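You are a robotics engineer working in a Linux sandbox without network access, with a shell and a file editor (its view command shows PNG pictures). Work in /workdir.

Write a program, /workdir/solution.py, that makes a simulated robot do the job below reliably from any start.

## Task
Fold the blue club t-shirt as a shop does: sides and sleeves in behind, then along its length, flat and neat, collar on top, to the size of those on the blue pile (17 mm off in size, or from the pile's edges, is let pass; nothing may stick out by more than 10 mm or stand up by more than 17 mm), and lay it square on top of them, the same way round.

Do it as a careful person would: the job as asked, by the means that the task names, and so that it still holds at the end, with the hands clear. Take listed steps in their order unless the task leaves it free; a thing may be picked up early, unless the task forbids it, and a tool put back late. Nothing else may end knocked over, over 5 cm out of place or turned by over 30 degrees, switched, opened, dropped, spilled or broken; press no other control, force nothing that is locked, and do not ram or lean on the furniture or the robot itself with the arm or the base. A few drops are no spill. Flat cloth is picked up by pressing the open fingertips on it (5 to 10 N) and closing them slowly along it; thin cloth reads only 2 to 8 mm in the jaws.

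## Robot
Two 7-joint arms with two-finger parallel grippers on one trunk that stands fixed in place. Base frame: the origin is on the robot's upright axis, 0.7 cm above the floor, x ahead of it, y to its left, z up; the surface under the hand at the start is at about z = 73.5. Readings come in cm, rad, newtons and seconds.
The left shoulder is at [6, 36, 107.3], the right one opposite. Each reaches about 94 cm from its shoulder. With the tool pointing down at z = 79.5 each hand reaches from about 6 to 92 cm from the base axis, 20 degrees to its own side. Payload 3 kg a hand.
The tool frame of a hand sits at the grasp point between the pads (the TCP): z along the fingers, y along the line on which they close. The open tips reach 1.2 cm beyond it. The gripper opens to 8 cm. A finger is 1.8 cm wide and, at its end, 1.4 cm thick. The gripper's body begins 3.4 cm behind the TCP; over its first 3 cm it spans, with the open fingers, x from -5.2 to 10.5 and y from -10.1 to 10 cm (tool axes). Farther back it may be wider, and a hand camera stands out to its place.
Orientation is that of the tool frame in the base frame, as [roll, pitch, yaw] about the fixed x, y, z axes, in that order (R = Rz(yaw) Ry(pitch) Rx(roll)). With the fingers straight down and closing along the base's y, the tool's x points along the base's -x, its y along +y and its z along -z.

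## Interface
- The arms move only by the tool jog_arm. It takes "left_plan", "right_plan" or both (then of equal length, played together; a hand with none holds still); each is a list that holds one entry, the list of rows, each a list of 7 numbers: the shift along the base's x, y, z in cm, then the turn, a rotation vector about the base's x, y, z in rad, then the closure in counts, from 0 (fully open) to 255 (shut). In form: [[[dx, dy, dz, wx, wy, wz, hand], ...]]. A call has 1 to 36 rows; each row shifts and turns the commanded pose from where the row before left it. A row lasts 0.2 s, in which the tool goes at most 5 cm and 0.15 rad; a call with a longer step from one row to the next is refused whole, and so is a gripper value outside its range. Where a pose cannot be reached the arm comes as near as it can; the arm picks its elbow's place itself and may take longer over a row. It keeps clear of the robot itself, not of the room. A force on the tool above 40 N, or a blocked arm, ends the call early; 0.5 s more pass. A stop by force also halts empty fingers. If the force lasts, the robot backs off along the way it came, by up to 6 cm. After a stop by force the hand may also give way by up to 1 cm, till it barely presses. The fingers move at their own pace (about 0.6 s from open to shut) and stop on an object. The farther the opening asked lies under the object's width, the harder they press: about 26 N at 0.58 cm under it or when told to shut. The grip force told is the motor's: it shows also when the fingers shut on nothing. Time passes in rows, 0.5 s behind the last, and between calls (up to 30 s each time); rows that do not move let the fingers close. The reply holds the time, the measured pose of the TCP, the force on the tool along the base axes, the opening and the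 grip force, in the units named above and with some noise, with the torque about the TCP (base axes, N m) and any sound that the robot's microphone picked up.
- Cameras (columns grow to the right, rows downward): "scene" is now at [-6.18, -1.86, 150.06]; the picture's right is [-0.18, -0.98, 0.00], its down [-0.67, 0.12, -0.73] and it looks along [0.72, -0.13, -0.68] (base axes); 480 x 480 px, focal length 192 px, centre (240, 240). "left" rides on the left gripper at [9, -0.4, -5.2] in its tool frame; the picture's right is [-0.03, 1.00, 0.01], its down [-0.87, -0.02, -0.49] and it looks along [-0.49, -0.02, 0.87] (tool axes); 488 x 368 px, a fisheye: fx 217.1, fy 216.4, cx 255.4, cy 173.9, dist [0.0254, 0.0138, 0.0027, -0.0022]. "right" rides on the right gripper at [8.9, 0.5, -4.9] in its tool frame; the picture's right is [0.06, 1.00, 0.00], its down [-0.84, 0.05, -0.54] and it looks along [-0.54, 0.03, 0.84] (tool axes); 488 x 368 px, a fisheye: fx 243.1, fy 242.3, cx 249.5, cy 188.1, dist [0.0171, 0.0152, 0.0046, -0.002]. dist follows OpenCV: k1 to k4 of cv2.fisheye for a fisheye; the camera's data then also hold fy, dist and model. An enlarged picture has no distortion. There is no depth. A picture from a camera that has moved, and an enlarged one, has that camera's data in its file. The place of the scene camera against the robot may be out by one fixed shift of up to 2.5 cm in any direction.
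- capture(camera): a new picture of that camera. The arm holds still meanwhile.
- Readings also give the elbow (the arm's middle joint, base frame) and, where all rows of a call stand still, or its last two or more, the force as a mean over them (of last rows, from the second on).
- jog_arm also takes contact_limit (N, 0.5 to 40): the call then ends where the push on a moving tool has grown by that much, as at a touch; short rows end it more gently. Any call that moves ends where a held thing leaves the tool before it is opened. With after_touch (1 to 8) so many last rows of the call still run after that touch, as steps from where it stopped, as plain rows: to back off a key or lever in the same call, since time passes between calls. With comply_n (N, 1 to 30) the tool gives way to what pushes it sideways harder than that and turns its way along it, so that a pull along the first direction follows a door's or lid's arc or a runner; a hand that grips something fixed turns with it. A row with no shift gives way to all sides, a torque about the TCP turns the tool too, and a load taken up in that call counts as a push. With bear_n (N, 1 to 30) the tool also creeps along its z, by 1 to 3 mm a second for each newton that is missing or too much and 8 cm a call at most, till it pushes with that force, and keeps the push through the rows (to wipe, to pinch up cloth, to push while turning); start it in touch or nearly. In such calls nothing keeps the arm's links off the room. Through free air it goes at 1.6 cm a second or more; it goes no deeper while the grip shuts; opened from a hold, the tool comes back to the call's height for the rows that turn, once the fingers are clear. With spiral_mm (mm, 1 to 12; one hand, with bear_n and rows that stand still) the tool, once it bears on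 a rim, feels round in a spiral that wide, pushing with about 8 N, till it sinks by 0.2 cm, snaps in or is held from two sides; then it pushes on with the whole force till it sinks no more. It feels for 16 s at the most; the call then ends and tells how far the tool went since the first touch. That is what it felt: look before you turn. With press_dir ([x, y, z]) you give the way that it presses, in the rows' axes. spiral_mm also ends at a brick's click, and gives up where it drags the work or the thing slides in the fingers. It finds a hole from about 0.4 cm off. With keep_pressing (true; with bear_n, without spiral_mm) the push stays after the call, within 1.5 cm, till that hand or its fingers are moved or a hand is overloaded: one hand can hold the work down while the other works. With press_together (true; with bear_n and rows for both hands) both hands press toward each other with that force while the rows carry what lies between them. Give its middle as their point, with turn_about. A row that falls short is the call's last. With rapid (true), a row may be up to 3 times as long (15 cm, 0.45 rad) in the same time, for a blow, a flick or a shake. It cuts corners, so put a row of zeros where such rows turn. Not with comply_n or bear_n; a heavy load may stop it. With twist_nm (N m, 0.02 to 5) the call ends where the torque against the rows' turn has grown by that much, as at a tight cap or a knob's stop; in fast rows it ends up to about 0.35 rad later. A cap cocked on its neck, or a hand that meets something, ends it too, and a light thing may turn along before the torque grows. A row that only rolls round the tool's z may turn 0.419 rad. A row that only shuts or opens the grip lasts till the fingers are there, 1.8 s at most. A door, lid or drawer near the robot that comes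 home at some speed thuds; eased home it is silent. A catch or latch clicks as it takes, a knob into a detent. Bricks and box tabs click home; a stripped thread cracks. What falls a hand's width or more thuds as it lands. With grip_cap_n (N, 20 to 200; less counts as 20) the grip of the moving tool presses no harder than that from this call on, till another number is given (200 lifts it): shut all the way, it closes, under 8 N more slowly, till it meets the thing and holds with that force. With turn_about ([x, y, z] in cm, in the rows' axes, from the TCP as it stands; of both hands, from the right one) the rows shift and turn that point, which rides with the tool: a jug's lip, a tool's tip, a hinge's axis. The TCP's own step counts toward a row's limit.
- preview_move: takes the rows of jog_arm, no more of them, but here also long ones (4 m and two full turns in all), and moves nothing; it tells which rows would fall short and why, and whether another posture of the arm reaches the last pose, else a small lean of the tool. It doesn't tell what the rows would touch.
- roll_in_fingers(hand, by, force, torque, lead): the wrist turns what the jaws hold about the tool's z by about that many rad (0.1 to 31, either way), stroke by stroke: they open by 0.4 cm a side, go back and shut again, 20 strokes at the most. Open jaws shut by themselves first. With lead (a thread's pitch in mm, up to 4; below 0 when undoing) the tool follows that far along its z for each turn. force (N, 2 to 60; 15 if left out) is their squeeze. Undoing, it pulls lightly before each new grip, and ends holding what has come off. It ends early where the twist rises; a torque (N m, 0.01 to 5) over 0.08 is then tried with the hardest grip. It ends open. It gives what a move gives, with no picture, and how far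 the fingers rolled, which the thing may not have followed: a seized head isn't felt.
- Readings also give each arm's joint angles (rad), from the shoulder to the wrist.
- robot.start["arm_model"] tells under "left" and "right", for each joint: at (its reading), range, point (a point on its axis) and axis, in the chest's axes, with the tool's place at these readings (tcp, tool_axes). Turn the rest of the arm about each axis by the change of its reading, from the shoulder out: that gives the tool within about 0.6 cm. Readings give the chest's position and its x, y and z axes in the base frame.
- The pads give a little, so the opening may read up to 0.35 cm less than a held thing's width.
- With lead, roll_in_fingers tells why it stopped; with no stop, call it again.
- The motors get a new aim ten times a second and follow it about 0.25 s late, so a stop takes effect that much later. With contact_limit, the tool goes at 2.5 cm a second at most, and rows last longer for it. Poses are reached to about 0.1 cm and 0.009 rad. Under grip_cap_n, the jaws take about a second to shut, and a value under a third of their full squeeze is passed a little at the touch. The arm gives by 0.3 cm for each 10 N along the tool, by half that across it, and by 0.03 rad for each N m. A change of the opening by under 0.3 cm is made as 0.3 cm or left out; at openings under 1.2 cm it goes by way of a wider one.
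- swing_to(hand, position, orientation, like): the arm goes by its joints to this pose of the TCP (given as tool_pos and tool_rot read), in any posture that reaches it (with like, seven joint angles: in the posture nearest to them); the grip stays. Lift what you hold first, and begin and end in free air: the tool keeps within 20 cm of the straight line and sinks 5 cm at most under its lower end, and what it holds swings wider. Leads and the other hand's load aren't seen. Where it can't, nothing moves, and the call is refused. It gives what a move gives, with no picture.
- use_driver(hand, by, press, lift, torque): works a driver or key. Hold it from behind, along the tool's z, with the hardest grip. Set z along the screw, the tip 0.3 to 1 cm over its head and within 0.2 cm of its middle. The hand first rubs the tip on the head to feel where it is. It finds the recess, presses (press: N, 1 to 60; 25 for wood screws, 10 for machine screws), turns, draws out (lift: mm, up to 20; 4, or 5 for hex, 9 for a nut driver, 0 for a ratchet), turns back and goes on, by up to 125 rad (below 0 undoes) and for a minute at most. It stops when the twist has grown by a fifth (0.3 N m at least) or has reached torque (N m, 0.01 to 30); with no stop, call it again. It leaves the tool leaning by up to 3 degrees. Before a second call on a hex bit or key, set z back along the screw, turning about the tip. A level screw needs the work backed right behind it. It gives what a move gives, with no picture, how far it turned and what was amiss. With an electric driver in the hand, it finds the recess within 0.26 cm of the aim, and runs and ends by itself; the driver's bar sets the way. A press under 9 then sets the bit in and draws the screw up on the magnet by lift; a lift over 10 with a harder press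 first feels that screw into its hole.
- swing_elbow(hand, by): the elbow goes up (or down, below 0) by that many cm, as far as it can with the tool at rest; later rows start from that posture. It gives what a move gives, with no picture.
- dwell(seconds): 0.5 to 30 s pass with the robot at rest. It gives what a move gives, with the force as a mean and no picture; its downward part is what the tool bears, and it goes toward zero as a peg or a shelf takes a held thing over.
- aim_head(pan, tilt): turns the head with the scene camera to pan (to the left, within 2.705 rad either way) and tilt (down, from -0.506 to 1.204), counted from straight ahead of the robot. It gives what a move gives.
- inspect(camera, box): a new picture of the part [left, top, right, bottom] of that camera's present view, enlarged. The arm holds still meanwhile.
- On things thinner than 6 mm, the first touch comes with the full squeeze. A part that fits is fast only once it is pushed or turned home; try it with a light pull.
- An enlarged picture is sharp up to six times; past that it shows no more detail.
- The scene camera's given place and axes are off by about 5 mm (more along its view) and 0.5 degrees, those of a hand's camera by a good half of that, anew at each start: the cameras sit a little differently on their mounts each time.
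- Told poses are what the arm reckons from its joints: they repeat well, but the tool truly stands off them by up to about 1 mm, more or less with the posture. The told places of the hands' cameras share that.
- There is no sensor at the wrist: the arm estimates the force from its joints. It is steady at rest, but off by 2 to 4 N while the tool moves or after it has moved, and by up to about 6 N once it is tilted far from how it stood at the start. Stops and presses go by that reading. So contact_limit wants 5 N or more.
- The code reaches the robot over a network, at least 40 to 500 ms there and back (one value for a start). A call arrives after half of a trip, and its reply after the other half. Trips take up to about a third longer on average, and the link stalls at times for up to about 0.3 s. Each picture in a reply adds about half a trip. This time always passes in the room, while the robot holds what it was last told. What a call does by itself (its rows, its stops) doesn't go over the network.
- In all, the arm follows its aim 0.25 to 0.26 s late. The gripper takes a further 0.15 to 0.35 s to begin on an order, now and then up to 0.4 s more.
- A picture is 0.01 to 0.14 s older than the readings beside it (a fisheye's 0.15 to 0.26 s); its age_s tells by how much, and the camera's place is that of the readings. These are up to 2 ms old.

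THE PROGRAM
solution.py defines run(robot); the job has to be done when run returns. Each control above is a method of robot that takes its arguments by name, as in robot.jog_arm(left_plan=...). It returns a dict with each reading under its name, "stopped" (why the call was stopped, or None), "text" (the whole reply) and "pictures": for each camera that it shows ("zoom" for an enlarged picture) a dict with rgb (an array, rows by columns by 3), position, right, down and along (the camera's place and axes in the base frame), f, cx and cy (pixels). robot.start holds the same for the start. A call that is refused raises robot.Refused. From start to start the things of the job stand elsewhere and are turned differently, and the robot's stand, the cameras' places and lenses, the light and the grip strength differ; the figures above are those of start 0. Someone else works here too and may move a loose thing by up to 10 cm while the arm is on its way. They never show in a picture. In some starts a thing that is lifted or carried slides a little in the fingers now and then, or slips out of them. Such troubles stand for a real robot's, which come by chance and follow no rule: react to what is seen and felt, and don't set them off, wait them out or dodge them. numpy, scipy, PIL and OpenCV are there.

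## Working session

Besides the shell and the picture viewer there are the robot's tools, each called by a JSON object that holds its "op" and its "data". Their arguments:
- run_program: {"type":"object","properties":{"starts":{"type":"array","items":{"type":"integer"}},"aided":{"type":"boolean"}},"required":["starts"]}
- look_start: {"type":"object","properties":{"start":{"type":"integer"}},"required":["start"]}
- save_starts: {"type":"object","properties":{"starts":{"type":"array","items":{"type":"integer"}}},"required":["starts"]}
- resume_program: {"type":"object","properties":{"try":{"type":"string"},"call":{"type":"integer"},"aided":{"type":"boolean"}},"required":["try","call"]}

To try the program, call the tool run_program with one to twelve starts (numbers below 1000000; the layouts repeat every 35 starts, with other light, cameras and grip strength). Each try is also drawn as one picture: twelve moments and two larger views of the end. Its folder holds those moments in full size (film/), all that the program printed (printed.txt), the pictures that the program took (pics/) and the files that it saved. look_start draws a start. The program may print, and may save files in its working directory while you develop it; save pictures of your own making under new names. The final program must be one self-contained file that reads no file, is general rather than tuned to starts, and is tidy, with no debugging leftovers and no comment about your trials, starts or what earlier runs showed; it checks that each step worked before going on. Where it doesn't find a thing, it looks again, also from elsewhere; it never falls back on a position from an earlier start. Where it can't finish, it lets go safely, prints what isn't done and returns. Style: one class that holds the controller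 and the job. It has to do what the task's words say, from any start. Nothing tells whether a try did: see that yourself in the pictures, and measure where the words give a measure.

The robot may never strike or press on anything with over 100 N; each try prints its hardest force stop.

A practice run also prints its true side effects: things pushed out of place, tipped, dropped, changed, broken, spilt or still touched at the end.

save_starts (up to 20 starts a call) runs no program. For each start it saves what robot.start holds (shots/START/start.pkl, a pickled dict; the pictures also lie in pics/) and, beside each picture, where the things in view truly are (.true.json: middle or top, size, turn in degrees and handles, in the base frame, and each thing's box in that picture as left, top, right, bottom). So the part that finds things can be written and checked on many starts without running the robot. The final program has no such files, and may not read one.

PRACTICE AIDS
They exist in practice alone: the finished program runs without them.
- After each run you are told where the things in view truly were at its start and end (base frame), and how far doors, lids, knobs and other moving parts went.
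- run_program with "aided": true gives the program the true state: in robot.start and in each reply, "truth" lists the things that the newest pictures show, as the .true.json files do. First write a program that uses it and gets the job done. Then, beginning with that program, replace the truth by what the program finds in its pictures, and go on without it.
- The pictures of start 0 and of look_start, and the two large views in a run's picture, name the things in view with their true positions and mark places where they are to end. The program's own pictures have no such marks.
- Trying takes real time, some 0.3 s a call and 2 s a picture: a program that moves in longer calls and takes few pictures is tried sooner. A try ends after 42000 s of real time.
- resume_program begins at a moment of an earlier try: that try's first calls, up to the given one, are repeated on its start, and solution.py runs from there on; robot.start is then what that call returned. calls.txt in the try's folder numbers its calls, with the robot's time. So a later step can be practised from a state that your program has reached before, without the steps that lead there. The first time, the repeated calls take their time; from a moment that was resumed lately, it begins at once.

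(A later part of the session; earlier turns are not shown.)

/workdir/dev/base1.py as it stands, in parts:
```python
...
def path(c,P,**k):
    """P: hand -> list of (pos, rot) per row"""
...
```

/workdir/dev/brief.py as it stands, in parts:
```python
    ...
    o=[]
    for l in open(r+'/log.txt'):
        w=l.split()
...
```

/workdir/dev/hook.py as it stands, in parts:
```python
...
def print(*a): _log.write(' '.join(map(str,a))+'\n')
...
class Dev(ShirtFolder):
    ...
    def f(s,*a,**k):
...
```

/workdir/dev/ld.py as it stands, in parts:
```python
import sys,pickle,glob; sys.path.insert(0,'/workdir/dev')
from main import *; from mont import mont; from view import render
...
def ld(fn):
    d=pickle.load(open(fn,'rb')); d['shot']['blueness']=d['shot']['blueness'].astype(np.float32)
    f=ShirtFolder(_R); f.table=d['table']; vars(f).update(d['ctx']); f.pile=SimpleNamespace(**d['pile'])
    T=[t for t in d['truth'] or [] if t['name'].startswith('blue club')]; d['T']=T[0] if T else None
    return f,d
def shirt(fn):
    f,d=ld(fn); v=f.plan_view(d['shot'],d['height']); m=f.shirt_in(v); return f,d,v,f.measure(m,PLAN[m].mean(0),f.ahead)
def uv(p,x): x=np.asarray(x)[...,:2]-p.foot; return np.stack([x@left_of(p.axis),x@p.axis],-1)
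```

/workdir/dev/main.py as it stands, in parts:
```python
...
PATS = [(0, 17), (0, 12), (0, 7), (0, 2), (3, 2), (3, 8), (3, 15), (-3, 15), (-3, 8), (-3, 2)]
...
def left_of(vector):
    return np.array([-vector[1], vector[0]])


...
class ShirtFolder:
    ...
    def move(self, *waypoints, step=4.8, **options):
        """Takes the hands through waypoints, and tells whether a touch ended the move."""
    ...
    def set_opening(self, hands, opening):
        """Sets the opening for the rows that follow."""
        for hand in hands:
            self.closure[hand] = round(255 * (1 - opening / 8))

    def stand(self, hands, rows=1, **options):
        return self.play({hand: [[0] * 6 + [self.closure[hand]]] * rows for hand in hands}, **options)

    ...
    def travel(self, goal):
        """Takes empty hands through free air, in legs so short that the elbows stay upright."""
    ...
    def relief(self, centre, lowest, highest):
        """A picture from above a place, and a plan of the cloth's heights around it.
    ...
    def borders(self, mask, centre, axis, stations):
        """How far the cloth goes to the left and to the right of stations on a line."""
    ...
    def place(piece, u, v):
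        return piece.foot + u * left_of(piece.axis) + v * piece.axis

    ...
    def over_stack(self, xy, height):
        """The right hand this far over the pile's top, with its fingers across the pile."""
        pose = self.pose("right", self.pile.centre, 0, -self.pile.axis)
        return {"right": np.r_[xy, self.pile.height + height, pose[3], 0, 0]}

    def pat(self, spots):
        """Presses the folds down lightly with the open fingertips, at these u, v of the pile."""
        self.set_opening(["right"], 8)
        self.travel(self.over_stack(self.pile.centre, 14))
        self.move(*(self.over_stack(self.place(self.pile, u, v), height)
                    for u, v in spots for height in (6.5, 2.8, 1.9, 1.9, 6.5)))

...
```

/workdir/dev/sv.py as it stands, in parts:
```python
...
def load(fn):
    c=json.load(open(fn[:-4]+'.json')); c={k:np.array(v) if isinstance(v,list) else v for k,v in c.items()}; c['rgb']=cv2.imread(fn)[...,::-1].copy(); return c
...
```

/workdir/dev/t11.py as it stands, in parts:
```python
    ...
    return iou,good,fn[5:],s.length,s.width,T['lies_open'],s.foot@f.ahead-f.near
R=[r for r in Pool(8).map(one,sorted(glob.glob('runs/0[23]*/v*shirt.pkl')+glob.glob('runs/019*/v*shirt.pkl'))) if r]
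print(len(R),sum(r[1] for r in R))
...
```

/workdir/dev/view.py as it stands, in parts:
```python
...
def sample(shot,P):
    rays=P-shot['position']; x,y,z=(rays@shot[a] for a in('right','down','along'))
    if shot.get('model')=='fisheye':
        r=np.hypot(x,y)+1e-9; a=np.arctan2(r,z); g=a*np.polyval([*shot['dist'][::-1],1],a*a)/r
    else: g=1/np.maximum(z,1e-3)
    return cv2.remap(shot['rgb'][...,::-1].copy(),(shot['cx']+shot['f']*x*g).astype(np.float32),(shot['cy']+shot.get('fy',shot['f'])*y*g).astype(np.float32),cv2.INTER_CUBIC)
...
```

View /tmp/m.png

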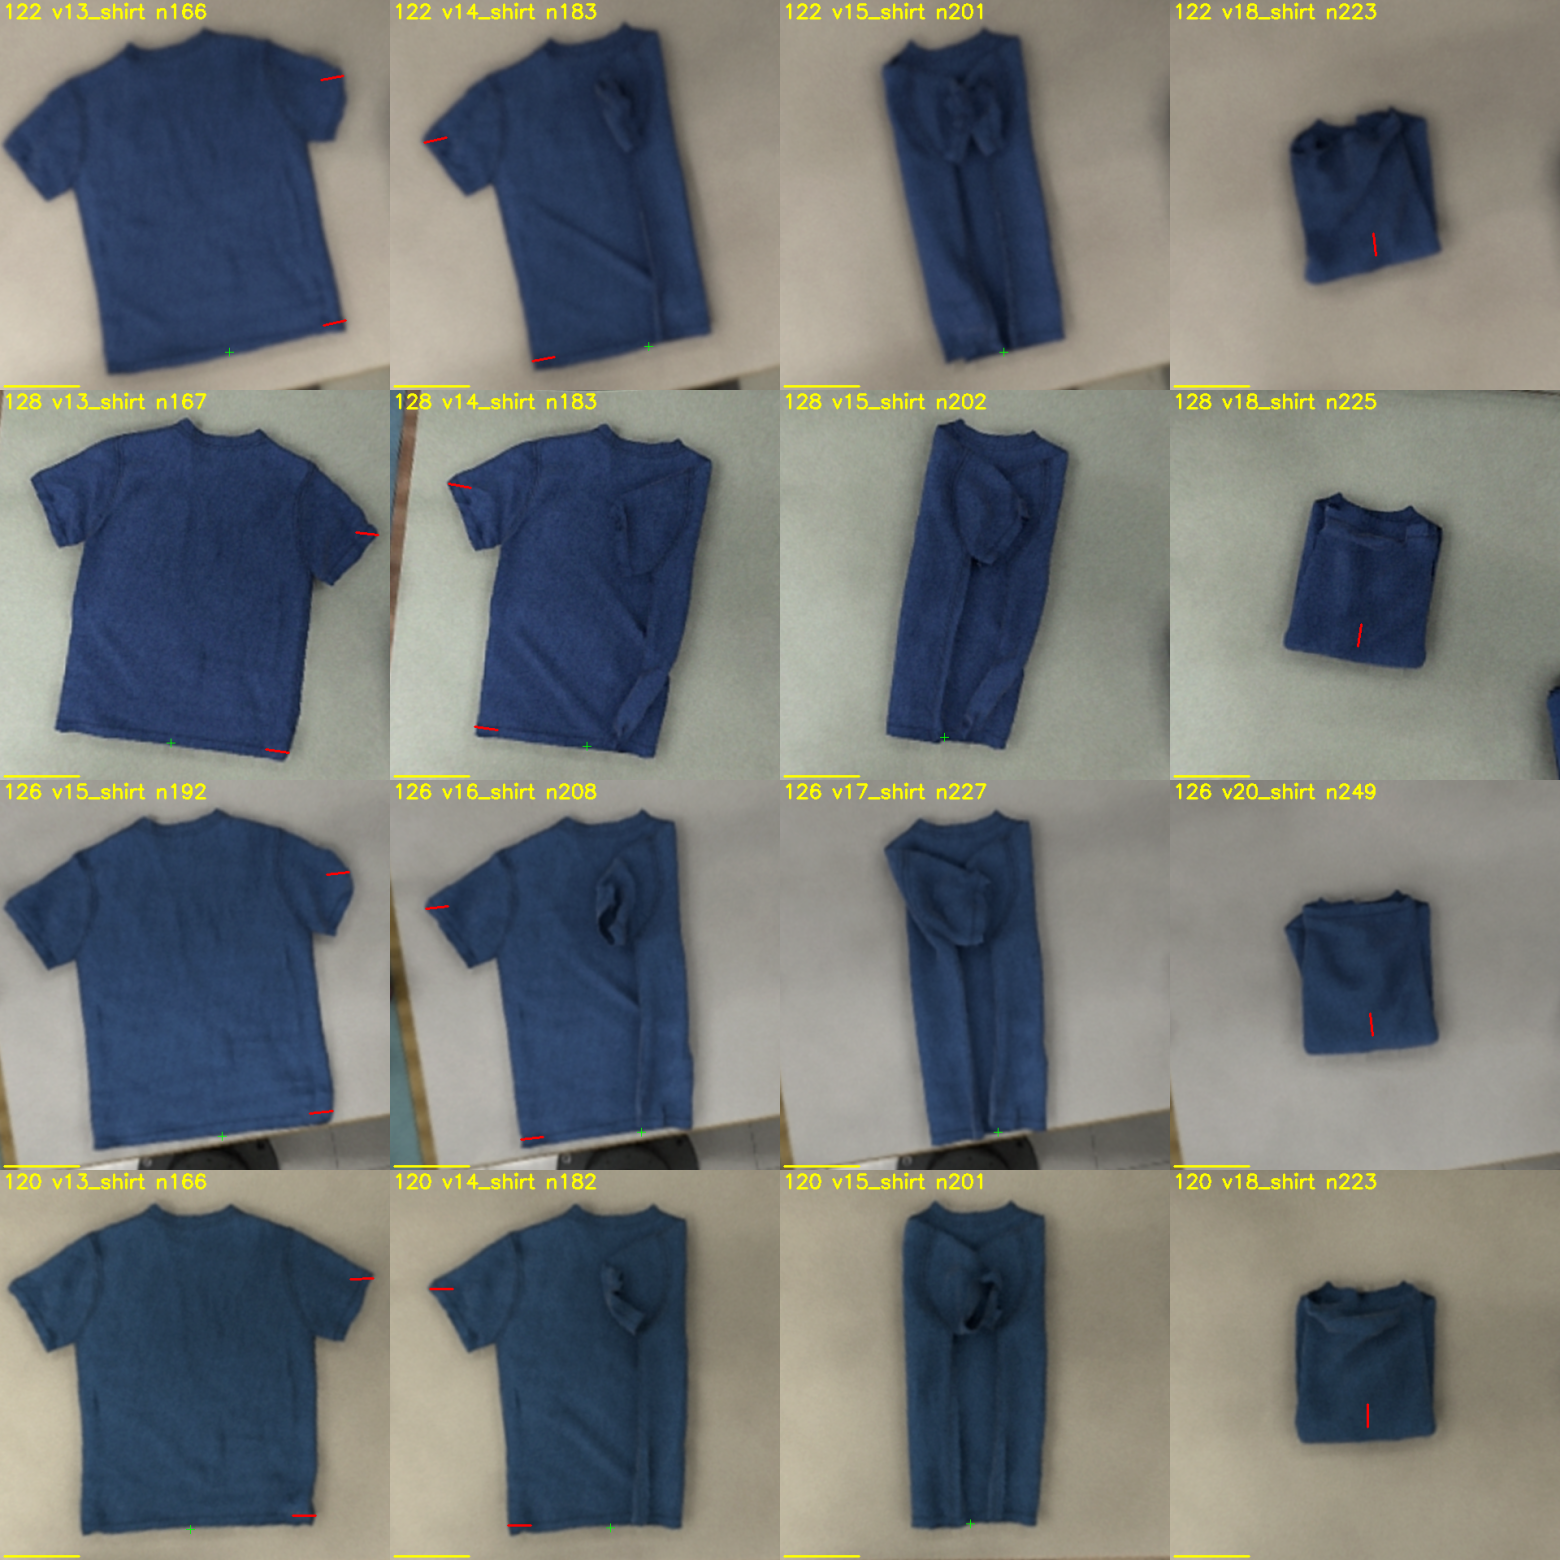

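```bash
cd /workdir && cat dev/ld.py; cat > dev/fl.py <<'EOF'
# side profiles of the strips
import sys,os,re; sys.path.insert(0,'/workdir/dev')
from ld import *
np.set_printoptions(precision=1,suppress=True,linewidth=200,floatmode='fixed',sign=' ')
for r in sys.argv[1:]:
    fs=sorted(glob.glob(r+'/v*shirt.pkl')); two=[]
    L=open(r+'/log.txt').read(); m=re.search(r'fold_length n(\d+)',L)
    if not m: continue
    n=int(m[1]); ds=[(pickle.load(open(f,'rb'))['n'],f) for f in fs]; ds=[f for k,f in ds if k<=n][-3:]
    f0,d0,v0,p0=shirt(ds[0]); f1,d1,v1,p1=shirt(ds[1]); f,d,v,st=shirt(ds[2])
    b=f.borders(st.mask,st.foot,st.axis,[3,12,22,28,33,36.5,38.5])
    arm={int(l.split()[0]):l for l in open(r+'/arm.txt')}; k=int(re.findall(r'pinch (\d+)',L[:m.start()])[-1])
    po=lambda k:np.array(re.search(r'\[(.*?)\]',arm[k])[1].split(),float)
    print(r[5:].replace('_start',' '),'L',b['left'],'R',b['right'],'flare %.1f %.1f'%(b['left'][-3:].max()-b['left'][3],b['right'][-3:].max()-b['right'][3]),'from',uv(st,po(k)),'to',uv(st,po(k+1)),po(k+1)[[2,4,5]],'dyaw %.1f'%(po(k+1)[3]-po(k)[3]),'w',re.findall(r'pinch .*? w(\S+)',L[:m.start()])[-1])
EOF
python3 dev/fl.py runs/048_* runs/049_* runs/050_* 2>&1 | tr -s ' '
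```

```text
import sys,pickle,glob; sys.path.insert(0,'/workdir/dev')
from main import *; from mont import mont; from view import render
np.set_printoptions(precision=1,suppress=True,linewidth=200)
class _R:
    start={}
def ld(fn):
    d=pickle.load(open(fn,'rb')); d['shot']['blueness']=d['shot']['blueness'].astype(np.float32)
    f=ShirtFolder(_R); f.table=d['table']; vars(f).update(d['ctx']); f.pile=SimpleNamespace(**d['pile'])
    T=[t for t in d['truth'] or [] if t['name'].startswith('blue club')]; d['T']=T[0] if T else None
    return f,d
def shirt(fn):
    f,d=ld(fn); v=f.plan_view(d['shot'],d['height']); m=f.shirt_in(v); return f,d,v,f.measure(m,PLAN[m].mean(0),f.ahead)
def uv(p,x): x=np.asarray(x)[...,:2]-p.foot; return np.stack([x@left_of(p.axis),x@p.axis],-1)
048 71 L [ 7.9 8.4 9.1 9.2 9.2 9.2 8.9] R [ 8.1 8.6 9.1 9.4 9.4 9.6 9.6] flare 0.0 0.2 from [ 22.7 31.9] to [-3.5 31.9] [ 2.2 -0.0 0.0] dyaw 0.0 w 0.22
048 72 L [ 7.8 8.4 8.9 8.9 8.6 8.6 8.4] R [ 8.2 8.2 9.1 9.4 9.6 9.8 9.8] flare -0.3 0.3 from [ 21.6 34.4] to [-2.6 33.2] [ 2.5 0.3 0.0] dyaw 0.0 w 0.23
048 73 L [ 8.2 9.1 9.4 9.4 9.4 9.1 9.2] R [ 8.1 8.9 9.4 9.6 9.6 9.6 9.8] flare 0.1 0.1 from [ 22.0 33.3] to [-2.9 32.8] [ 2.3 -0.0 0.3] dyaw 0.0 w 0.24
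048 74 L [ 7.9 8.8 9.4 9.8 9.8 9.8 9.8] R [ 7.8 8.6 9.6 9.2 9.4 9.4 9.6] flare 0.0 0.3 from [ 23.7 30.9] to [-2.9 31.1] [ 2.5 -0.0 0.3] dyaw 0.0 w 0.23
048 75 L [ 8.6 8.9 9.2 9.2 9.6 9.6 9.6] R [ 8.4 8.9 9.4 9.4 9.6 9.8 9.8] flare 0.4 0.4 from [ 22.1 33.8] to [-2.5 33.3] [ 2.5 0.2 0.0] dyaw 0.0 w 0.22
048 76 L [ 8.4 8.9 9.1 9.1 9.1 9.1 9.1] R [ 8.6 8.8 9.6 9.8 10.1 10.2 10.1] flare 0.1 0.5 from [ 23.6 32.3] to [-3.4 32.0] [ 2.3 0.0 0.3] dyaw 0.0 w 0.22
048 77 L [ 8.2 8.9 9.4 9.6 9.8 10.1 9.8] R [ 8.4 8.9 9.1 9.2 9.4 9.4 9.4] flare 0.5 0.2 from [ 22.6 32.6] to [-2.6 32.2] [ 2.5 -0.0 0.0] dyaw 0.0 w 0.22
048 79 L [ 7.5 8.1 8.4 8.9 9.4 9.6 9.2] R [ 7.7 7.8 8.6 8.6 8.9 8.9 8.9] flare 0.7 0.4 from [ 24.3 32.0] to [-2.7 32.3] [ 2.4 0.0 0.3] dyaw 0.0 w 0.19
048 81 L [ 8.1 8.6 9.1 9.1 9.1 9.4 9.4] R [ 7.8 8.4 8.8 8.9 8.9 9.1 9.1] flare 0.2 0.2 from [ 23.2 32.4] to [-1.9 32.3] [ 2.6 -0.0 0.0] dyaw 0.0 w 0.25
048 87 L [ 8.2 8.9 9.4 9.6 9.8 9.6 9.4] R [ 8.2 8.9 9.1 9.1 9.1 9.2 9.4] flare 0.2 0.3 from [ 22.0 31.7] to [-2.2 31.5] [ 2.4 -0.1 0.3] dyaw 0.0 w 0.22
048 92 L [ 8.1 8.6 8.9 9.4 9.6 9.8 9.6] R [ 8.1 8.6 9.1 9.1 9.4 9.6 9.4] flare 0.4 0.5 from [ 23.1 32.9] to [-2.3 32.8] [ 2.6 -0.0 0.3] dyaw 0.0 w 0.22
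049 101 L [ 7.9 8.2 8.6 8.6 8.4 9.4 10.1] R [ 7.9 8.4 8.6 8.4 8.6 8.4 8.6] flare 1.4 0.2 from [ 23.2 33.3] to [-0.9 33.6] [ 2.7 0.4 -0.1] dyaw 0.0 w 0.24
049 103 L [ 7.8 8.4 8.8 8.9 8.8 8.9 8.9] R [ 8.1 8.2 8.9 9.1 9.4 9.4 9.6] flare 0.1 0.5 from [ 22.1 33.3] to [-2.5 33.2] [ 2.4 -0.0 0.3] dyaw 0.0 w 0.24
049 104 L [ 8.4 8.6 9.2 9.1 9.4 9.4 9.4] R [ 8.4 8.9 9.2 9.1 9.2 9.4 9.4] flare 0.3 0.3 from [ 22.4 32.8] to [-2.1 32.5] [ 2.4 0.1 0.0] dyaw 0.0 w 0.34
049 106 L [ 7.4 8.2 8.6 8.8 8.6 8.6 8.6] R [ 7.5 8.1 8.6 8.4 8.8 8.6 8.6] flare -0.1 0.3 from [ 23.3 31.6] to [-2.4 31.4] [ 2.3 -0.0 0.0] dyaw 0.0 w 0.35
049 111 L [ 8.4 9.1 9.1 8.9 8.9 8.9 8.8] R [ 8.8 8.9 9.4 9.4 9.6 9.9 9.9] flare 0.0 0.5 from [ 21.4 32.1] to [-2.1 32.5] [ 2.3 0.0 0.3] dyaw 0.0 w 0.25
049 115 L [ 7.9 8.8 8.9 9.2 9.1 9.2 8.9] R [ 8.1 8.6 8.9 8.9 8.9 9.1 8.9] flare 0.0 0.2 from [ 23.5 32.4] to [-3.0 32.6] [ 2.6 -0.0 0.0] dyaw 0.0 w 0.27
049 82 L [ 7.5 8.4 8.8 8.9 8.8 8.6 8.9] R [ 7.4 8.2 8.9 9.1 9.6 9.9 9.9] flare 0.0 0.8 from [ 21.4 33.7] to [-1.8 33.5] [ 2.4 -0.0 0.3] dyaw 0.0 w 0.22
049 89 L [ 7.8 8.6 9.4 9.4 9.6 9.6 9.4] R [ 7.9 8.6 9.6 10.1 10.2 10.4 10.4] flare 0.2 0.4 from [ 22.6 31.3] to [-3.0 31.2] [ 2.2 0.0 0.3] dyaw 0.0 w 0.25
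049 90 L [ 8.6 8.9 9.4 9.4 9.4 9.4 9.4] R [ 8.8 9.1 9.4 9.4 9.4 9.6 9.6] flare 0.0 0.1 from [ 23.3 31.7] to [-2.2 32.6] [ 2.3 0.0 0.3] dyaw 0.0 w 0.22
049 93 L [ 7.9 8.6 9.2 9.1 9.4 9.1 9.2] R [ 8.1 8.6 9.1 9.2 9.4 9.6 9.6] flare 0.2 0.4 from [ 22.0 31.7] to [-1.7 31.4] [ 2.3 0.0 0.3] dyaw 0.0 w 0.26
050 120 L [ 8.6 9.1 9.4 9.6 9.9 9.9 9.8] R [ 8.4 9.1 9.1 8.9 8.9 8.9 8.9] flare 0.3 -0.1 from [ 23.6 31.5] to [-2.2 32.4] [ 2.5 -0.0 0.3] dyaw 0.0 w 0.24
050 121 L [ 8.4 8.9 9.6 9.6 9.9 9.9 9.9] R [ 8.1 8.9 9.2 8.9 9.1 9.2 9.2] flare 0.3 0.3 from [ 23.1 32.0] to [-2.8 32.1] [ 2.6 -0.0 0.3] dyaw 0.0 w 0.24
050 122 L [ 8.1 8.8 9.1 8.9 8.9 9.1 8.9] R [ 8.4 8.6 8.9 9.1 9.4 9.6 9.9] flare 0.1 0.8 from [ 22.7 32.6] to [-1.2 32.6] [ 2.4 -0.1 0.3] dyaw 0.0 w 0.30
050 124 L [ 7.9 8.4 8.9 9.1 9.4 9.4 9.4] R [ 7.9 8.4 9.1 8.9 8.9 9.1 9.1] flare 0.3 0.3 from [ 21.5 33.5] to [-1.5 33.3] [ 2.4 -0.0 0.0] dyaw 0.0 w 0.28
050 125 L [ 8.6 9.1 9.2 9.6 9.4 9.6 9.4] R [ 8.4 9.1 9.4 9.6 9.8 9.8 9.8] flare 0.0 0.2 from [ 23.7 31.8] to [-2.9 32.1] [ 2.3 0.0 0.3] dyaw 0.0 w 0.26
050 126 L [ 7.8 8.4 8.8 8.6 9.1 10.2 10.6] R [ 7.8 8.1 8.6 8.4 8.6 8.6 8.6] flare 2.0 0.3 from [ 23.5 32.3] to [-1.5 32.8] [ 2.5 -0.0 0.0] dyaw 0.0 w 0.27
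050 127 L [ 8.1 8.6 8.9 9.1 9.4 9.4 9.4] R [ 8.1 8.6 9.1 9.1 9.6 9.6 9.4] flare 0.3 0.4 from [ 22.8 33.9] to [-2.2 33.3] [ 2.4 -0.1 0.3] dyaw 0.0 w 0.23
050 128 L [ 8.1 8.9 9.2 9.4 9.4 9.2 9.2] R [ 8.2 8.4 9.4 8.9 8.8 8.9 8.6] flare -0.1 -0.1 from [ 23.7 31.3] to [-1.7 31.8] [ 2.6 0.1 0.3] dyaw 0.0 w 0.30
050 129 L [ 8.4 8.9 9.4 9.4 9.4 9.6 9.2] R [ 8.6 8.6 9.1 9.4 9.4 9.6 9.4] flare 0.3 0.3 from [ 22.9 32.6] to [-2.2 32.8] [ 2.4 0.0 0.3] dyaw 0.0 w 0.22
```

```bash
cd /workdir && cat dev/rl.py; python3 dev/rl.py 6 - runs/050_start128/hm_03* runs/050_start126/hm_03* runs/050_start122/hm_03* runs/050_start122/hm_06* runs/050_start120/hm_03* runs/050_start120/hm_06* runs/050_start121/hm_03* runs/050_start124/hm_03* runs/050_start125/hm_03* runs/050_start127/hm_03* runs/050_start129/hm_03* runs/050_start129/hm_05*
```

```text
# rl.py SIZE ctx.pkl hm files... (ctx '-' = last v*.pkl of that run) -> in-program reliefs in pile frame
import sys,os; sys.path.insert(0,'/workdir/dev')
from ld import *
from view import sample
def prep(f,s):
    g=s['gripper']; f.call=lambda *a,**k:{'pictures':{'x':s}}; r=f.picture('x'); r['gripper']=g; return r
def rel(f,fn):
    it=iter([prep(f,s) for s in pickle.load(open(fn,'rb'))]); f.picture_from_above=lambda *a:next(it); return f.relief(f.pile.centre,0,11)
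def draw(f,shot,H,tag):
    p=f.pile; V,U=np.meshgrid(np.arange(25,-3,-.1),np.arange(12.5,-12.5,-.1),indexing='ij'); P=p.foot+U[...,None]*left_of(p.axis)+V[...,None]*p.axis
    h=f.sample(H,P); mid=f.height_at(H,p.centre); col=sample(shot,np.dstack([P,U*0+f.table+mid-.7])).astype(float)
    c=np.uint8(255*(col/np.percentile(col,90)).clip(0,1)**.7); im=cv2.applyColorMap(np.uint8(np.clip((h-3.5)/4,0,1)*255),cv2.COLORMAP_JET); im[h==0]=60
    for x in(c,im): cv2.rectangle(x,(int(125-5*p.width),int(250-10*p.length)),(int(125+5*p.width),250),(255,255,255) if x is im else (0,255,255),1)
    out=np.vstack([c,im]); cv2.putText(out,tag,(3,16),0,.55,(0,0,255),2); return out
if __name__=='__main__':
    ims=[]
    for fn in sys.argv[3:]:
        f,d=ld(sys.argv[2] if sys.argv[2]!='-' else sorted(glob.glob(os.path.dirname(fn)+'/v*.pkl'))[-1])
        ims.append(draw(f,*rel(f,fn),fn.split('start')[1].replace('/hm_',' ')[:-4]))
    n=int(sys.argv[1]); ims+=[ims[0]*0]*(-len(ims)%n); o=np.vstack([np.hstack(ims[i:i+n]) for i in range(0,len(ims),n)]); k=min(1,1600/o.shape[1])
    cv2.imwrite('/tmp/m.png',cv2.resize(o,None,fx=k,fy=k,interpolation=cv2.INTER_AREA))
```

View /tmp/m.png

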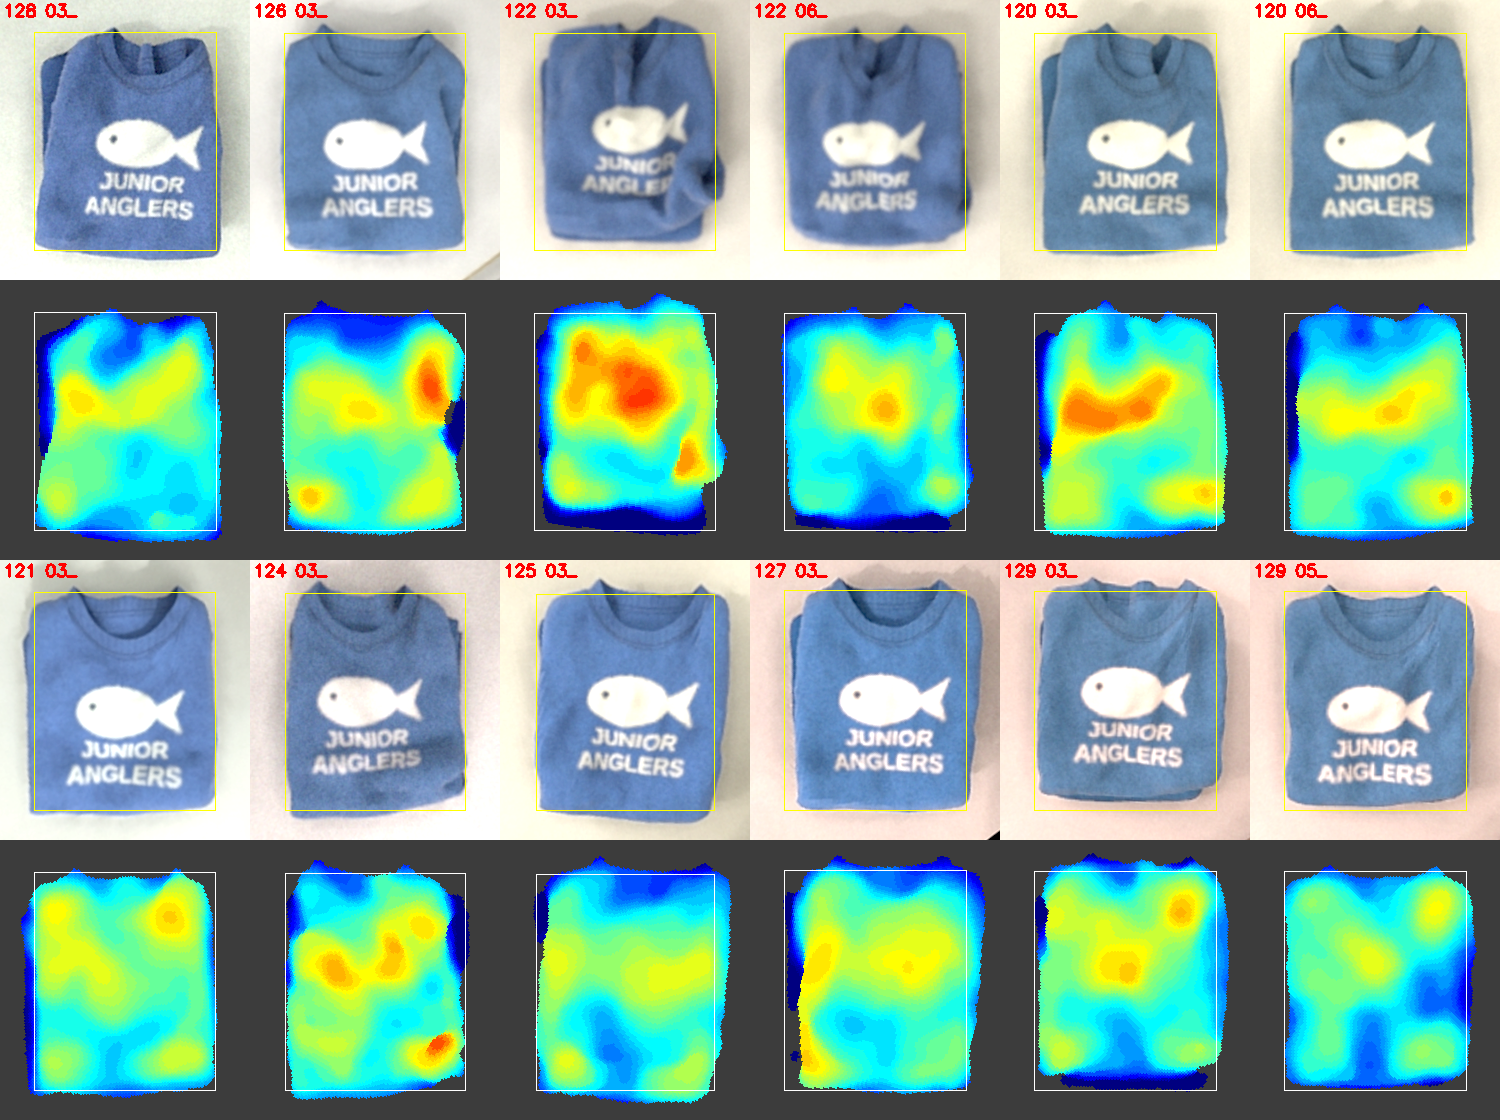

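```bash
cd /workdir
cat > dev/hz.py <<'EOF'
# hz.py COLS hm files -> big enhanced top views in the pile frame
import sys,os; sys.path.insert(0,'/workdir/dev')
from ld import *
from view import sample
ims=[]
for fn in sys.argv[2:]:
    f,d=ld(os.environ.get('CTX') or sorted(glob.glob(os.path.dirname(fn)+'/v*.pkl'))[-1]); p=f.pile
    V,U=np.meshgrid(np.arange(24.5,-2.5,-.065),np.arange(12.5,-12.5,-.065),indexing='ij'); P=p.foot+U[...,None]*left_of(p.axis)+V[...,None]*p.axis
    for s in [pickle.load(open(fn,'rb'))[int(i)] for i in os.environ.get('I','2')]:
        c=sample(s,np.dstack([P,U*0+f.table+4.6])).astype(np.float32).mean(2); m=np.median(c[100:300,100:280]); c=np.uint8((c/m-.45).clip(0,1)*255); c=cv2.cvtColor(c,cv2.COLOR_GRAY2BGR)
        k=1/.065; cv2.rectangle(c,(int(k*(12.5-p.width/2-.2)),int(k*(24.5-p.length-.3))),(int(k*(12.7+p.width/2)),int(k*24.8)),(0,200,255),1)
        cv2.putText(c,fn.split('start')[1].replace('/hm_',' ')[:-4],(3,16),0,.55,(0,0,255),2); ims.append(c)
n=int(sys.argv[1]); ims+=[ims[0]*0]*(-len(ims)%n); cv2.imwrite('/tmp/m.png',np.vstack([np.hstack(ims[i:i+n]) for i in range(0,len(ims),n)]))
EOF
I=012 python3 dev/hz.py 3 runs/050_start121/hm_03* runs/050_start122/hm_06*; grep -A3 "^square_up" runs/050_start12[28]/log.txt | cut -c1-100
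```

```text
runs/050_start122/log.txt:square_up n235 t415 real2878
runs/050_start122/log.txt-    relief 3  n250 mid 6.0 med 5.5 max 6.8 []
runs/050_start122/log.txt-    stack 250 off [-0.6  1. ] skew 1.2 (side 2.9) L22.1 W17.4 e1.3 bulge 1
runs/050_start122/log.txt-tweak n250 t446 real3077
--
runs/050_start128/log.txt:square_up n237 t448 real2780
runs/050_start128/log.txt-    relief 3  n250 mid 5.7 med 5.1 max 6.1 []
runs/050_start128/log.txt-    stack 250 off [-0.4 -0.6] skew -1.7 (side 0.5) L22.8 W17.9 e0.7 bulge 
runs/050_start128/log.txt-The shirt lies folded on the pile.
```

View /tmp/m.png

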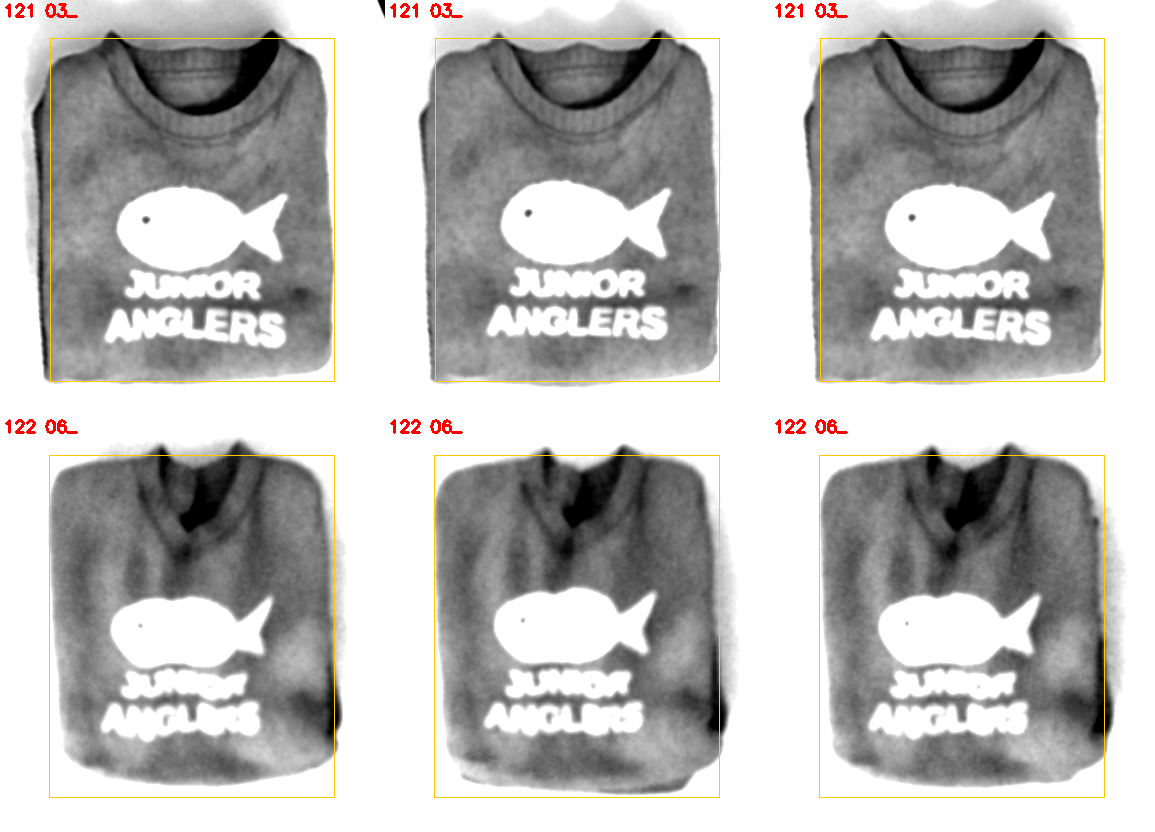

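```bash
cd /workdir && cat dev/res.py; ls runs/050_start122/v*over*; python3 dev/res.py runs/050_start122/v19_over.pkl <<'EOF'
d.tag='laid'; d.relief(d.pile.centre)
def smooth(spots,h,o=2.5):
    d.travel(d.over_stack(d.pile.centre, 14))
    for u,v in spots:
        xy=d.place(d.pile,u,v)
        d.set_opening(['right'],o)
        d.move(*(d.over_stack(xy,z) for z in (7.5,4,h)))
        d.set_opening(['right'],8); d.stand(['right'])
        print('   smooth',u,v,d.state['right_force'])
        d.move(d.over_stack(xy,7.5))
smooth([(0,15)],2.3); d.tag='s1'; d.relief(d.pile.centre)
smooth([(0,17),(0,12)],1.9); d.tag='s2'; d.relief(d.pile.centre)
smooth([(0,17),(0,7)],1.5); d.tag='s3'; d.relief(d.pile.centre)
d.pat(PATS); d.tag='pat'; d.relief(d.pile.centre)
EOF
```

```text
# usage: res.py ctx.pkl < body   -> builds solution.py that restores ctx and runs body(d)
import sys,pickle,numpy as np,textwrap
d=pickle.load(open(sys.argv[1],'rb'))
L=lambda v: 'np.array(%r)'%v.tolist() if isinstance(v,np.ndarray) else repr(float(v))
s=open('dev/main.py').read()+open('dev/hook.py').read()
s+='def body(d):\n'+textwrap.indent(sys.stdin.read(),'    ')
s+='\ndef run(robot):\n    d=Dev(robot); d.table=%r\n'%float(d['table'])
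for k,v in d['ctx'].items(): s+='    d.%s=%s\n'%(k,L(v))
s+='    d.pile=SimpleNamespace(%s)\n'%','.join('%s=%s'%(k,L(v)) for k,v in d['pile'].items())
s+='''    d.state.setdefault('arm_model',{h:{'range':[[-3.648,2.077]]*7} for h in HANDS})
    for h in HANDS: d.closure[h]=255 if d.state[h+'_gripper_force']>5 else max(0,round(255*(1-d.state[h+'_gripper_width']/8)))
    go(d,lambda:body(d))
'''
open('solution.py','w').write(s)
runs/050_start122/v19_over.pkl
```

{"op": "resume_program", "data": {"try": "050_start122", "call": 235, "aided": true}}

```text
start 122: the program ran to its end; ended at 542 s after 87 calls; force stops 0; side effects: none; picture: runs/051_start122/film.png
truly, at the start (base frame, cm): blue club t-shirt middle [49.7, 25.7, 77.4], its own corners (two of the hem, then the upper outer ends) [[51.5, 24.9, 75.0], [48.2, 30.8, 75.0], [46.1, 34.4, 75.4], [56.1, 18.2, 74.9]], the middle of its top edge [49.9, 37.1, 75.0], 23% lying open; folded club t-shirt middle [65.1, -20.3, 77.8]; pink leader spool middle [42.8, 62.6, 76.8], turned -70.0 degrees; folded club t-shirt middle [64.6, -21.0, 75.8]; red spare spool middle [35.4, 61.5, 76.8], turned -88.0 degrees; green cleaner bottle middle [57.4, 72.0, 79.5], turned -60.0 degrees; amber oil dropper middle [42.6, 73.7, 79.1], turned -64.0 degrees; purple wax stick middle [36.1, 76.2, 77.7], turned -96.0 degrees; white swab tube middle [50.1, 81.5, 78.5], turned -34.0 degrees
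truly, at the end (base frame, cm): blue club t-shirt middle [65.9, -20.4, 79.0], its own corners (two of the hem, then the upper outer ends) [[73.4, -15.2, 78.6], [72.9, -22.8, 78.1], [66.7, -21.1, 78.9], [70.6, -14.7, 79.0]], the middle of its top edge [76.0, -18.1, 78.8], 28% lying open; folded club t-shirt middle [65.0, -20.2, 77.2]; folded club t-shirt middle [64.6, -20.9, 75.6]; pink leader spool middle [42.8, 62.6, 76.8], turned -70.0 degrees; green cleaner bottle middle [57.4, 72.0, 79.5], turned -60.0 degrees; red spare spool middle [35.4, 61.5, 76.8], turned -88.0 degrees; amber oil dropper middle [42.6, 73.7, 79.1], turned -64.0 degrees; white swab tube middle [50.1, 81.5, 78.5], turned -34.0 degrees; purple wax stick middle [36.1, 76.2, 77.7], turned -96.0 degrees; yellow grease jar middle [29.0, 74.9, 76.9], turned -44.0 degrees
```

```bash
cd /workdir; grep -v "swing\|truth" runs/051_start122/log.txt | cut -c1-170; python3 dev/rl.py 5 runs/050_start122/v19_over.pkl runs/051_start122/hm_*
```

```text
    relief 1 laid n12 mid 7.3 med 6.6 max 9.8 top 10.2 neck [ 1.8 21.5] hem [19.4 18. ] foldc [3.8 8. ]
   smooth 0 15 [0.7, 0.5, 1.5]
    relief 2 s1 n29 mid 6.0 med 5.8 max 8.7 top 9.4 neck [ 0.7 21.6] hem [20.  18.4] foldc [2.8 5.1]
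   smooth 0 17 [0.8, 1.4, 1.9]
   smooth 0 12 [0.3, 0.2, 3.3]
    relief 3 s2 n49 mid 5.5 med 5.4 max 8.6 top 8.9 neck [ 0.6 22. ] hem [20.  18.4] foldc [2.7 4.9]
   smooth 0 17 [0.7, 0.4, 4.1]
   smooth 0 7 [0.2, 0.9, 2.1]
    relief 4 s3 n69 mid 5.4 med 5.2 max 7.2 top 7.8 neck [ 0.5 22.1] hem [20.  18.4] foldc [2.4 5.8]
    relief 5 pat n85 mid 5.3 med 5.1 max 6.2 top 7.0 neck [ 0.4 22.2] hem [20.1 18.4] foldc [2.  4.6]
end n85 t541 real578
```

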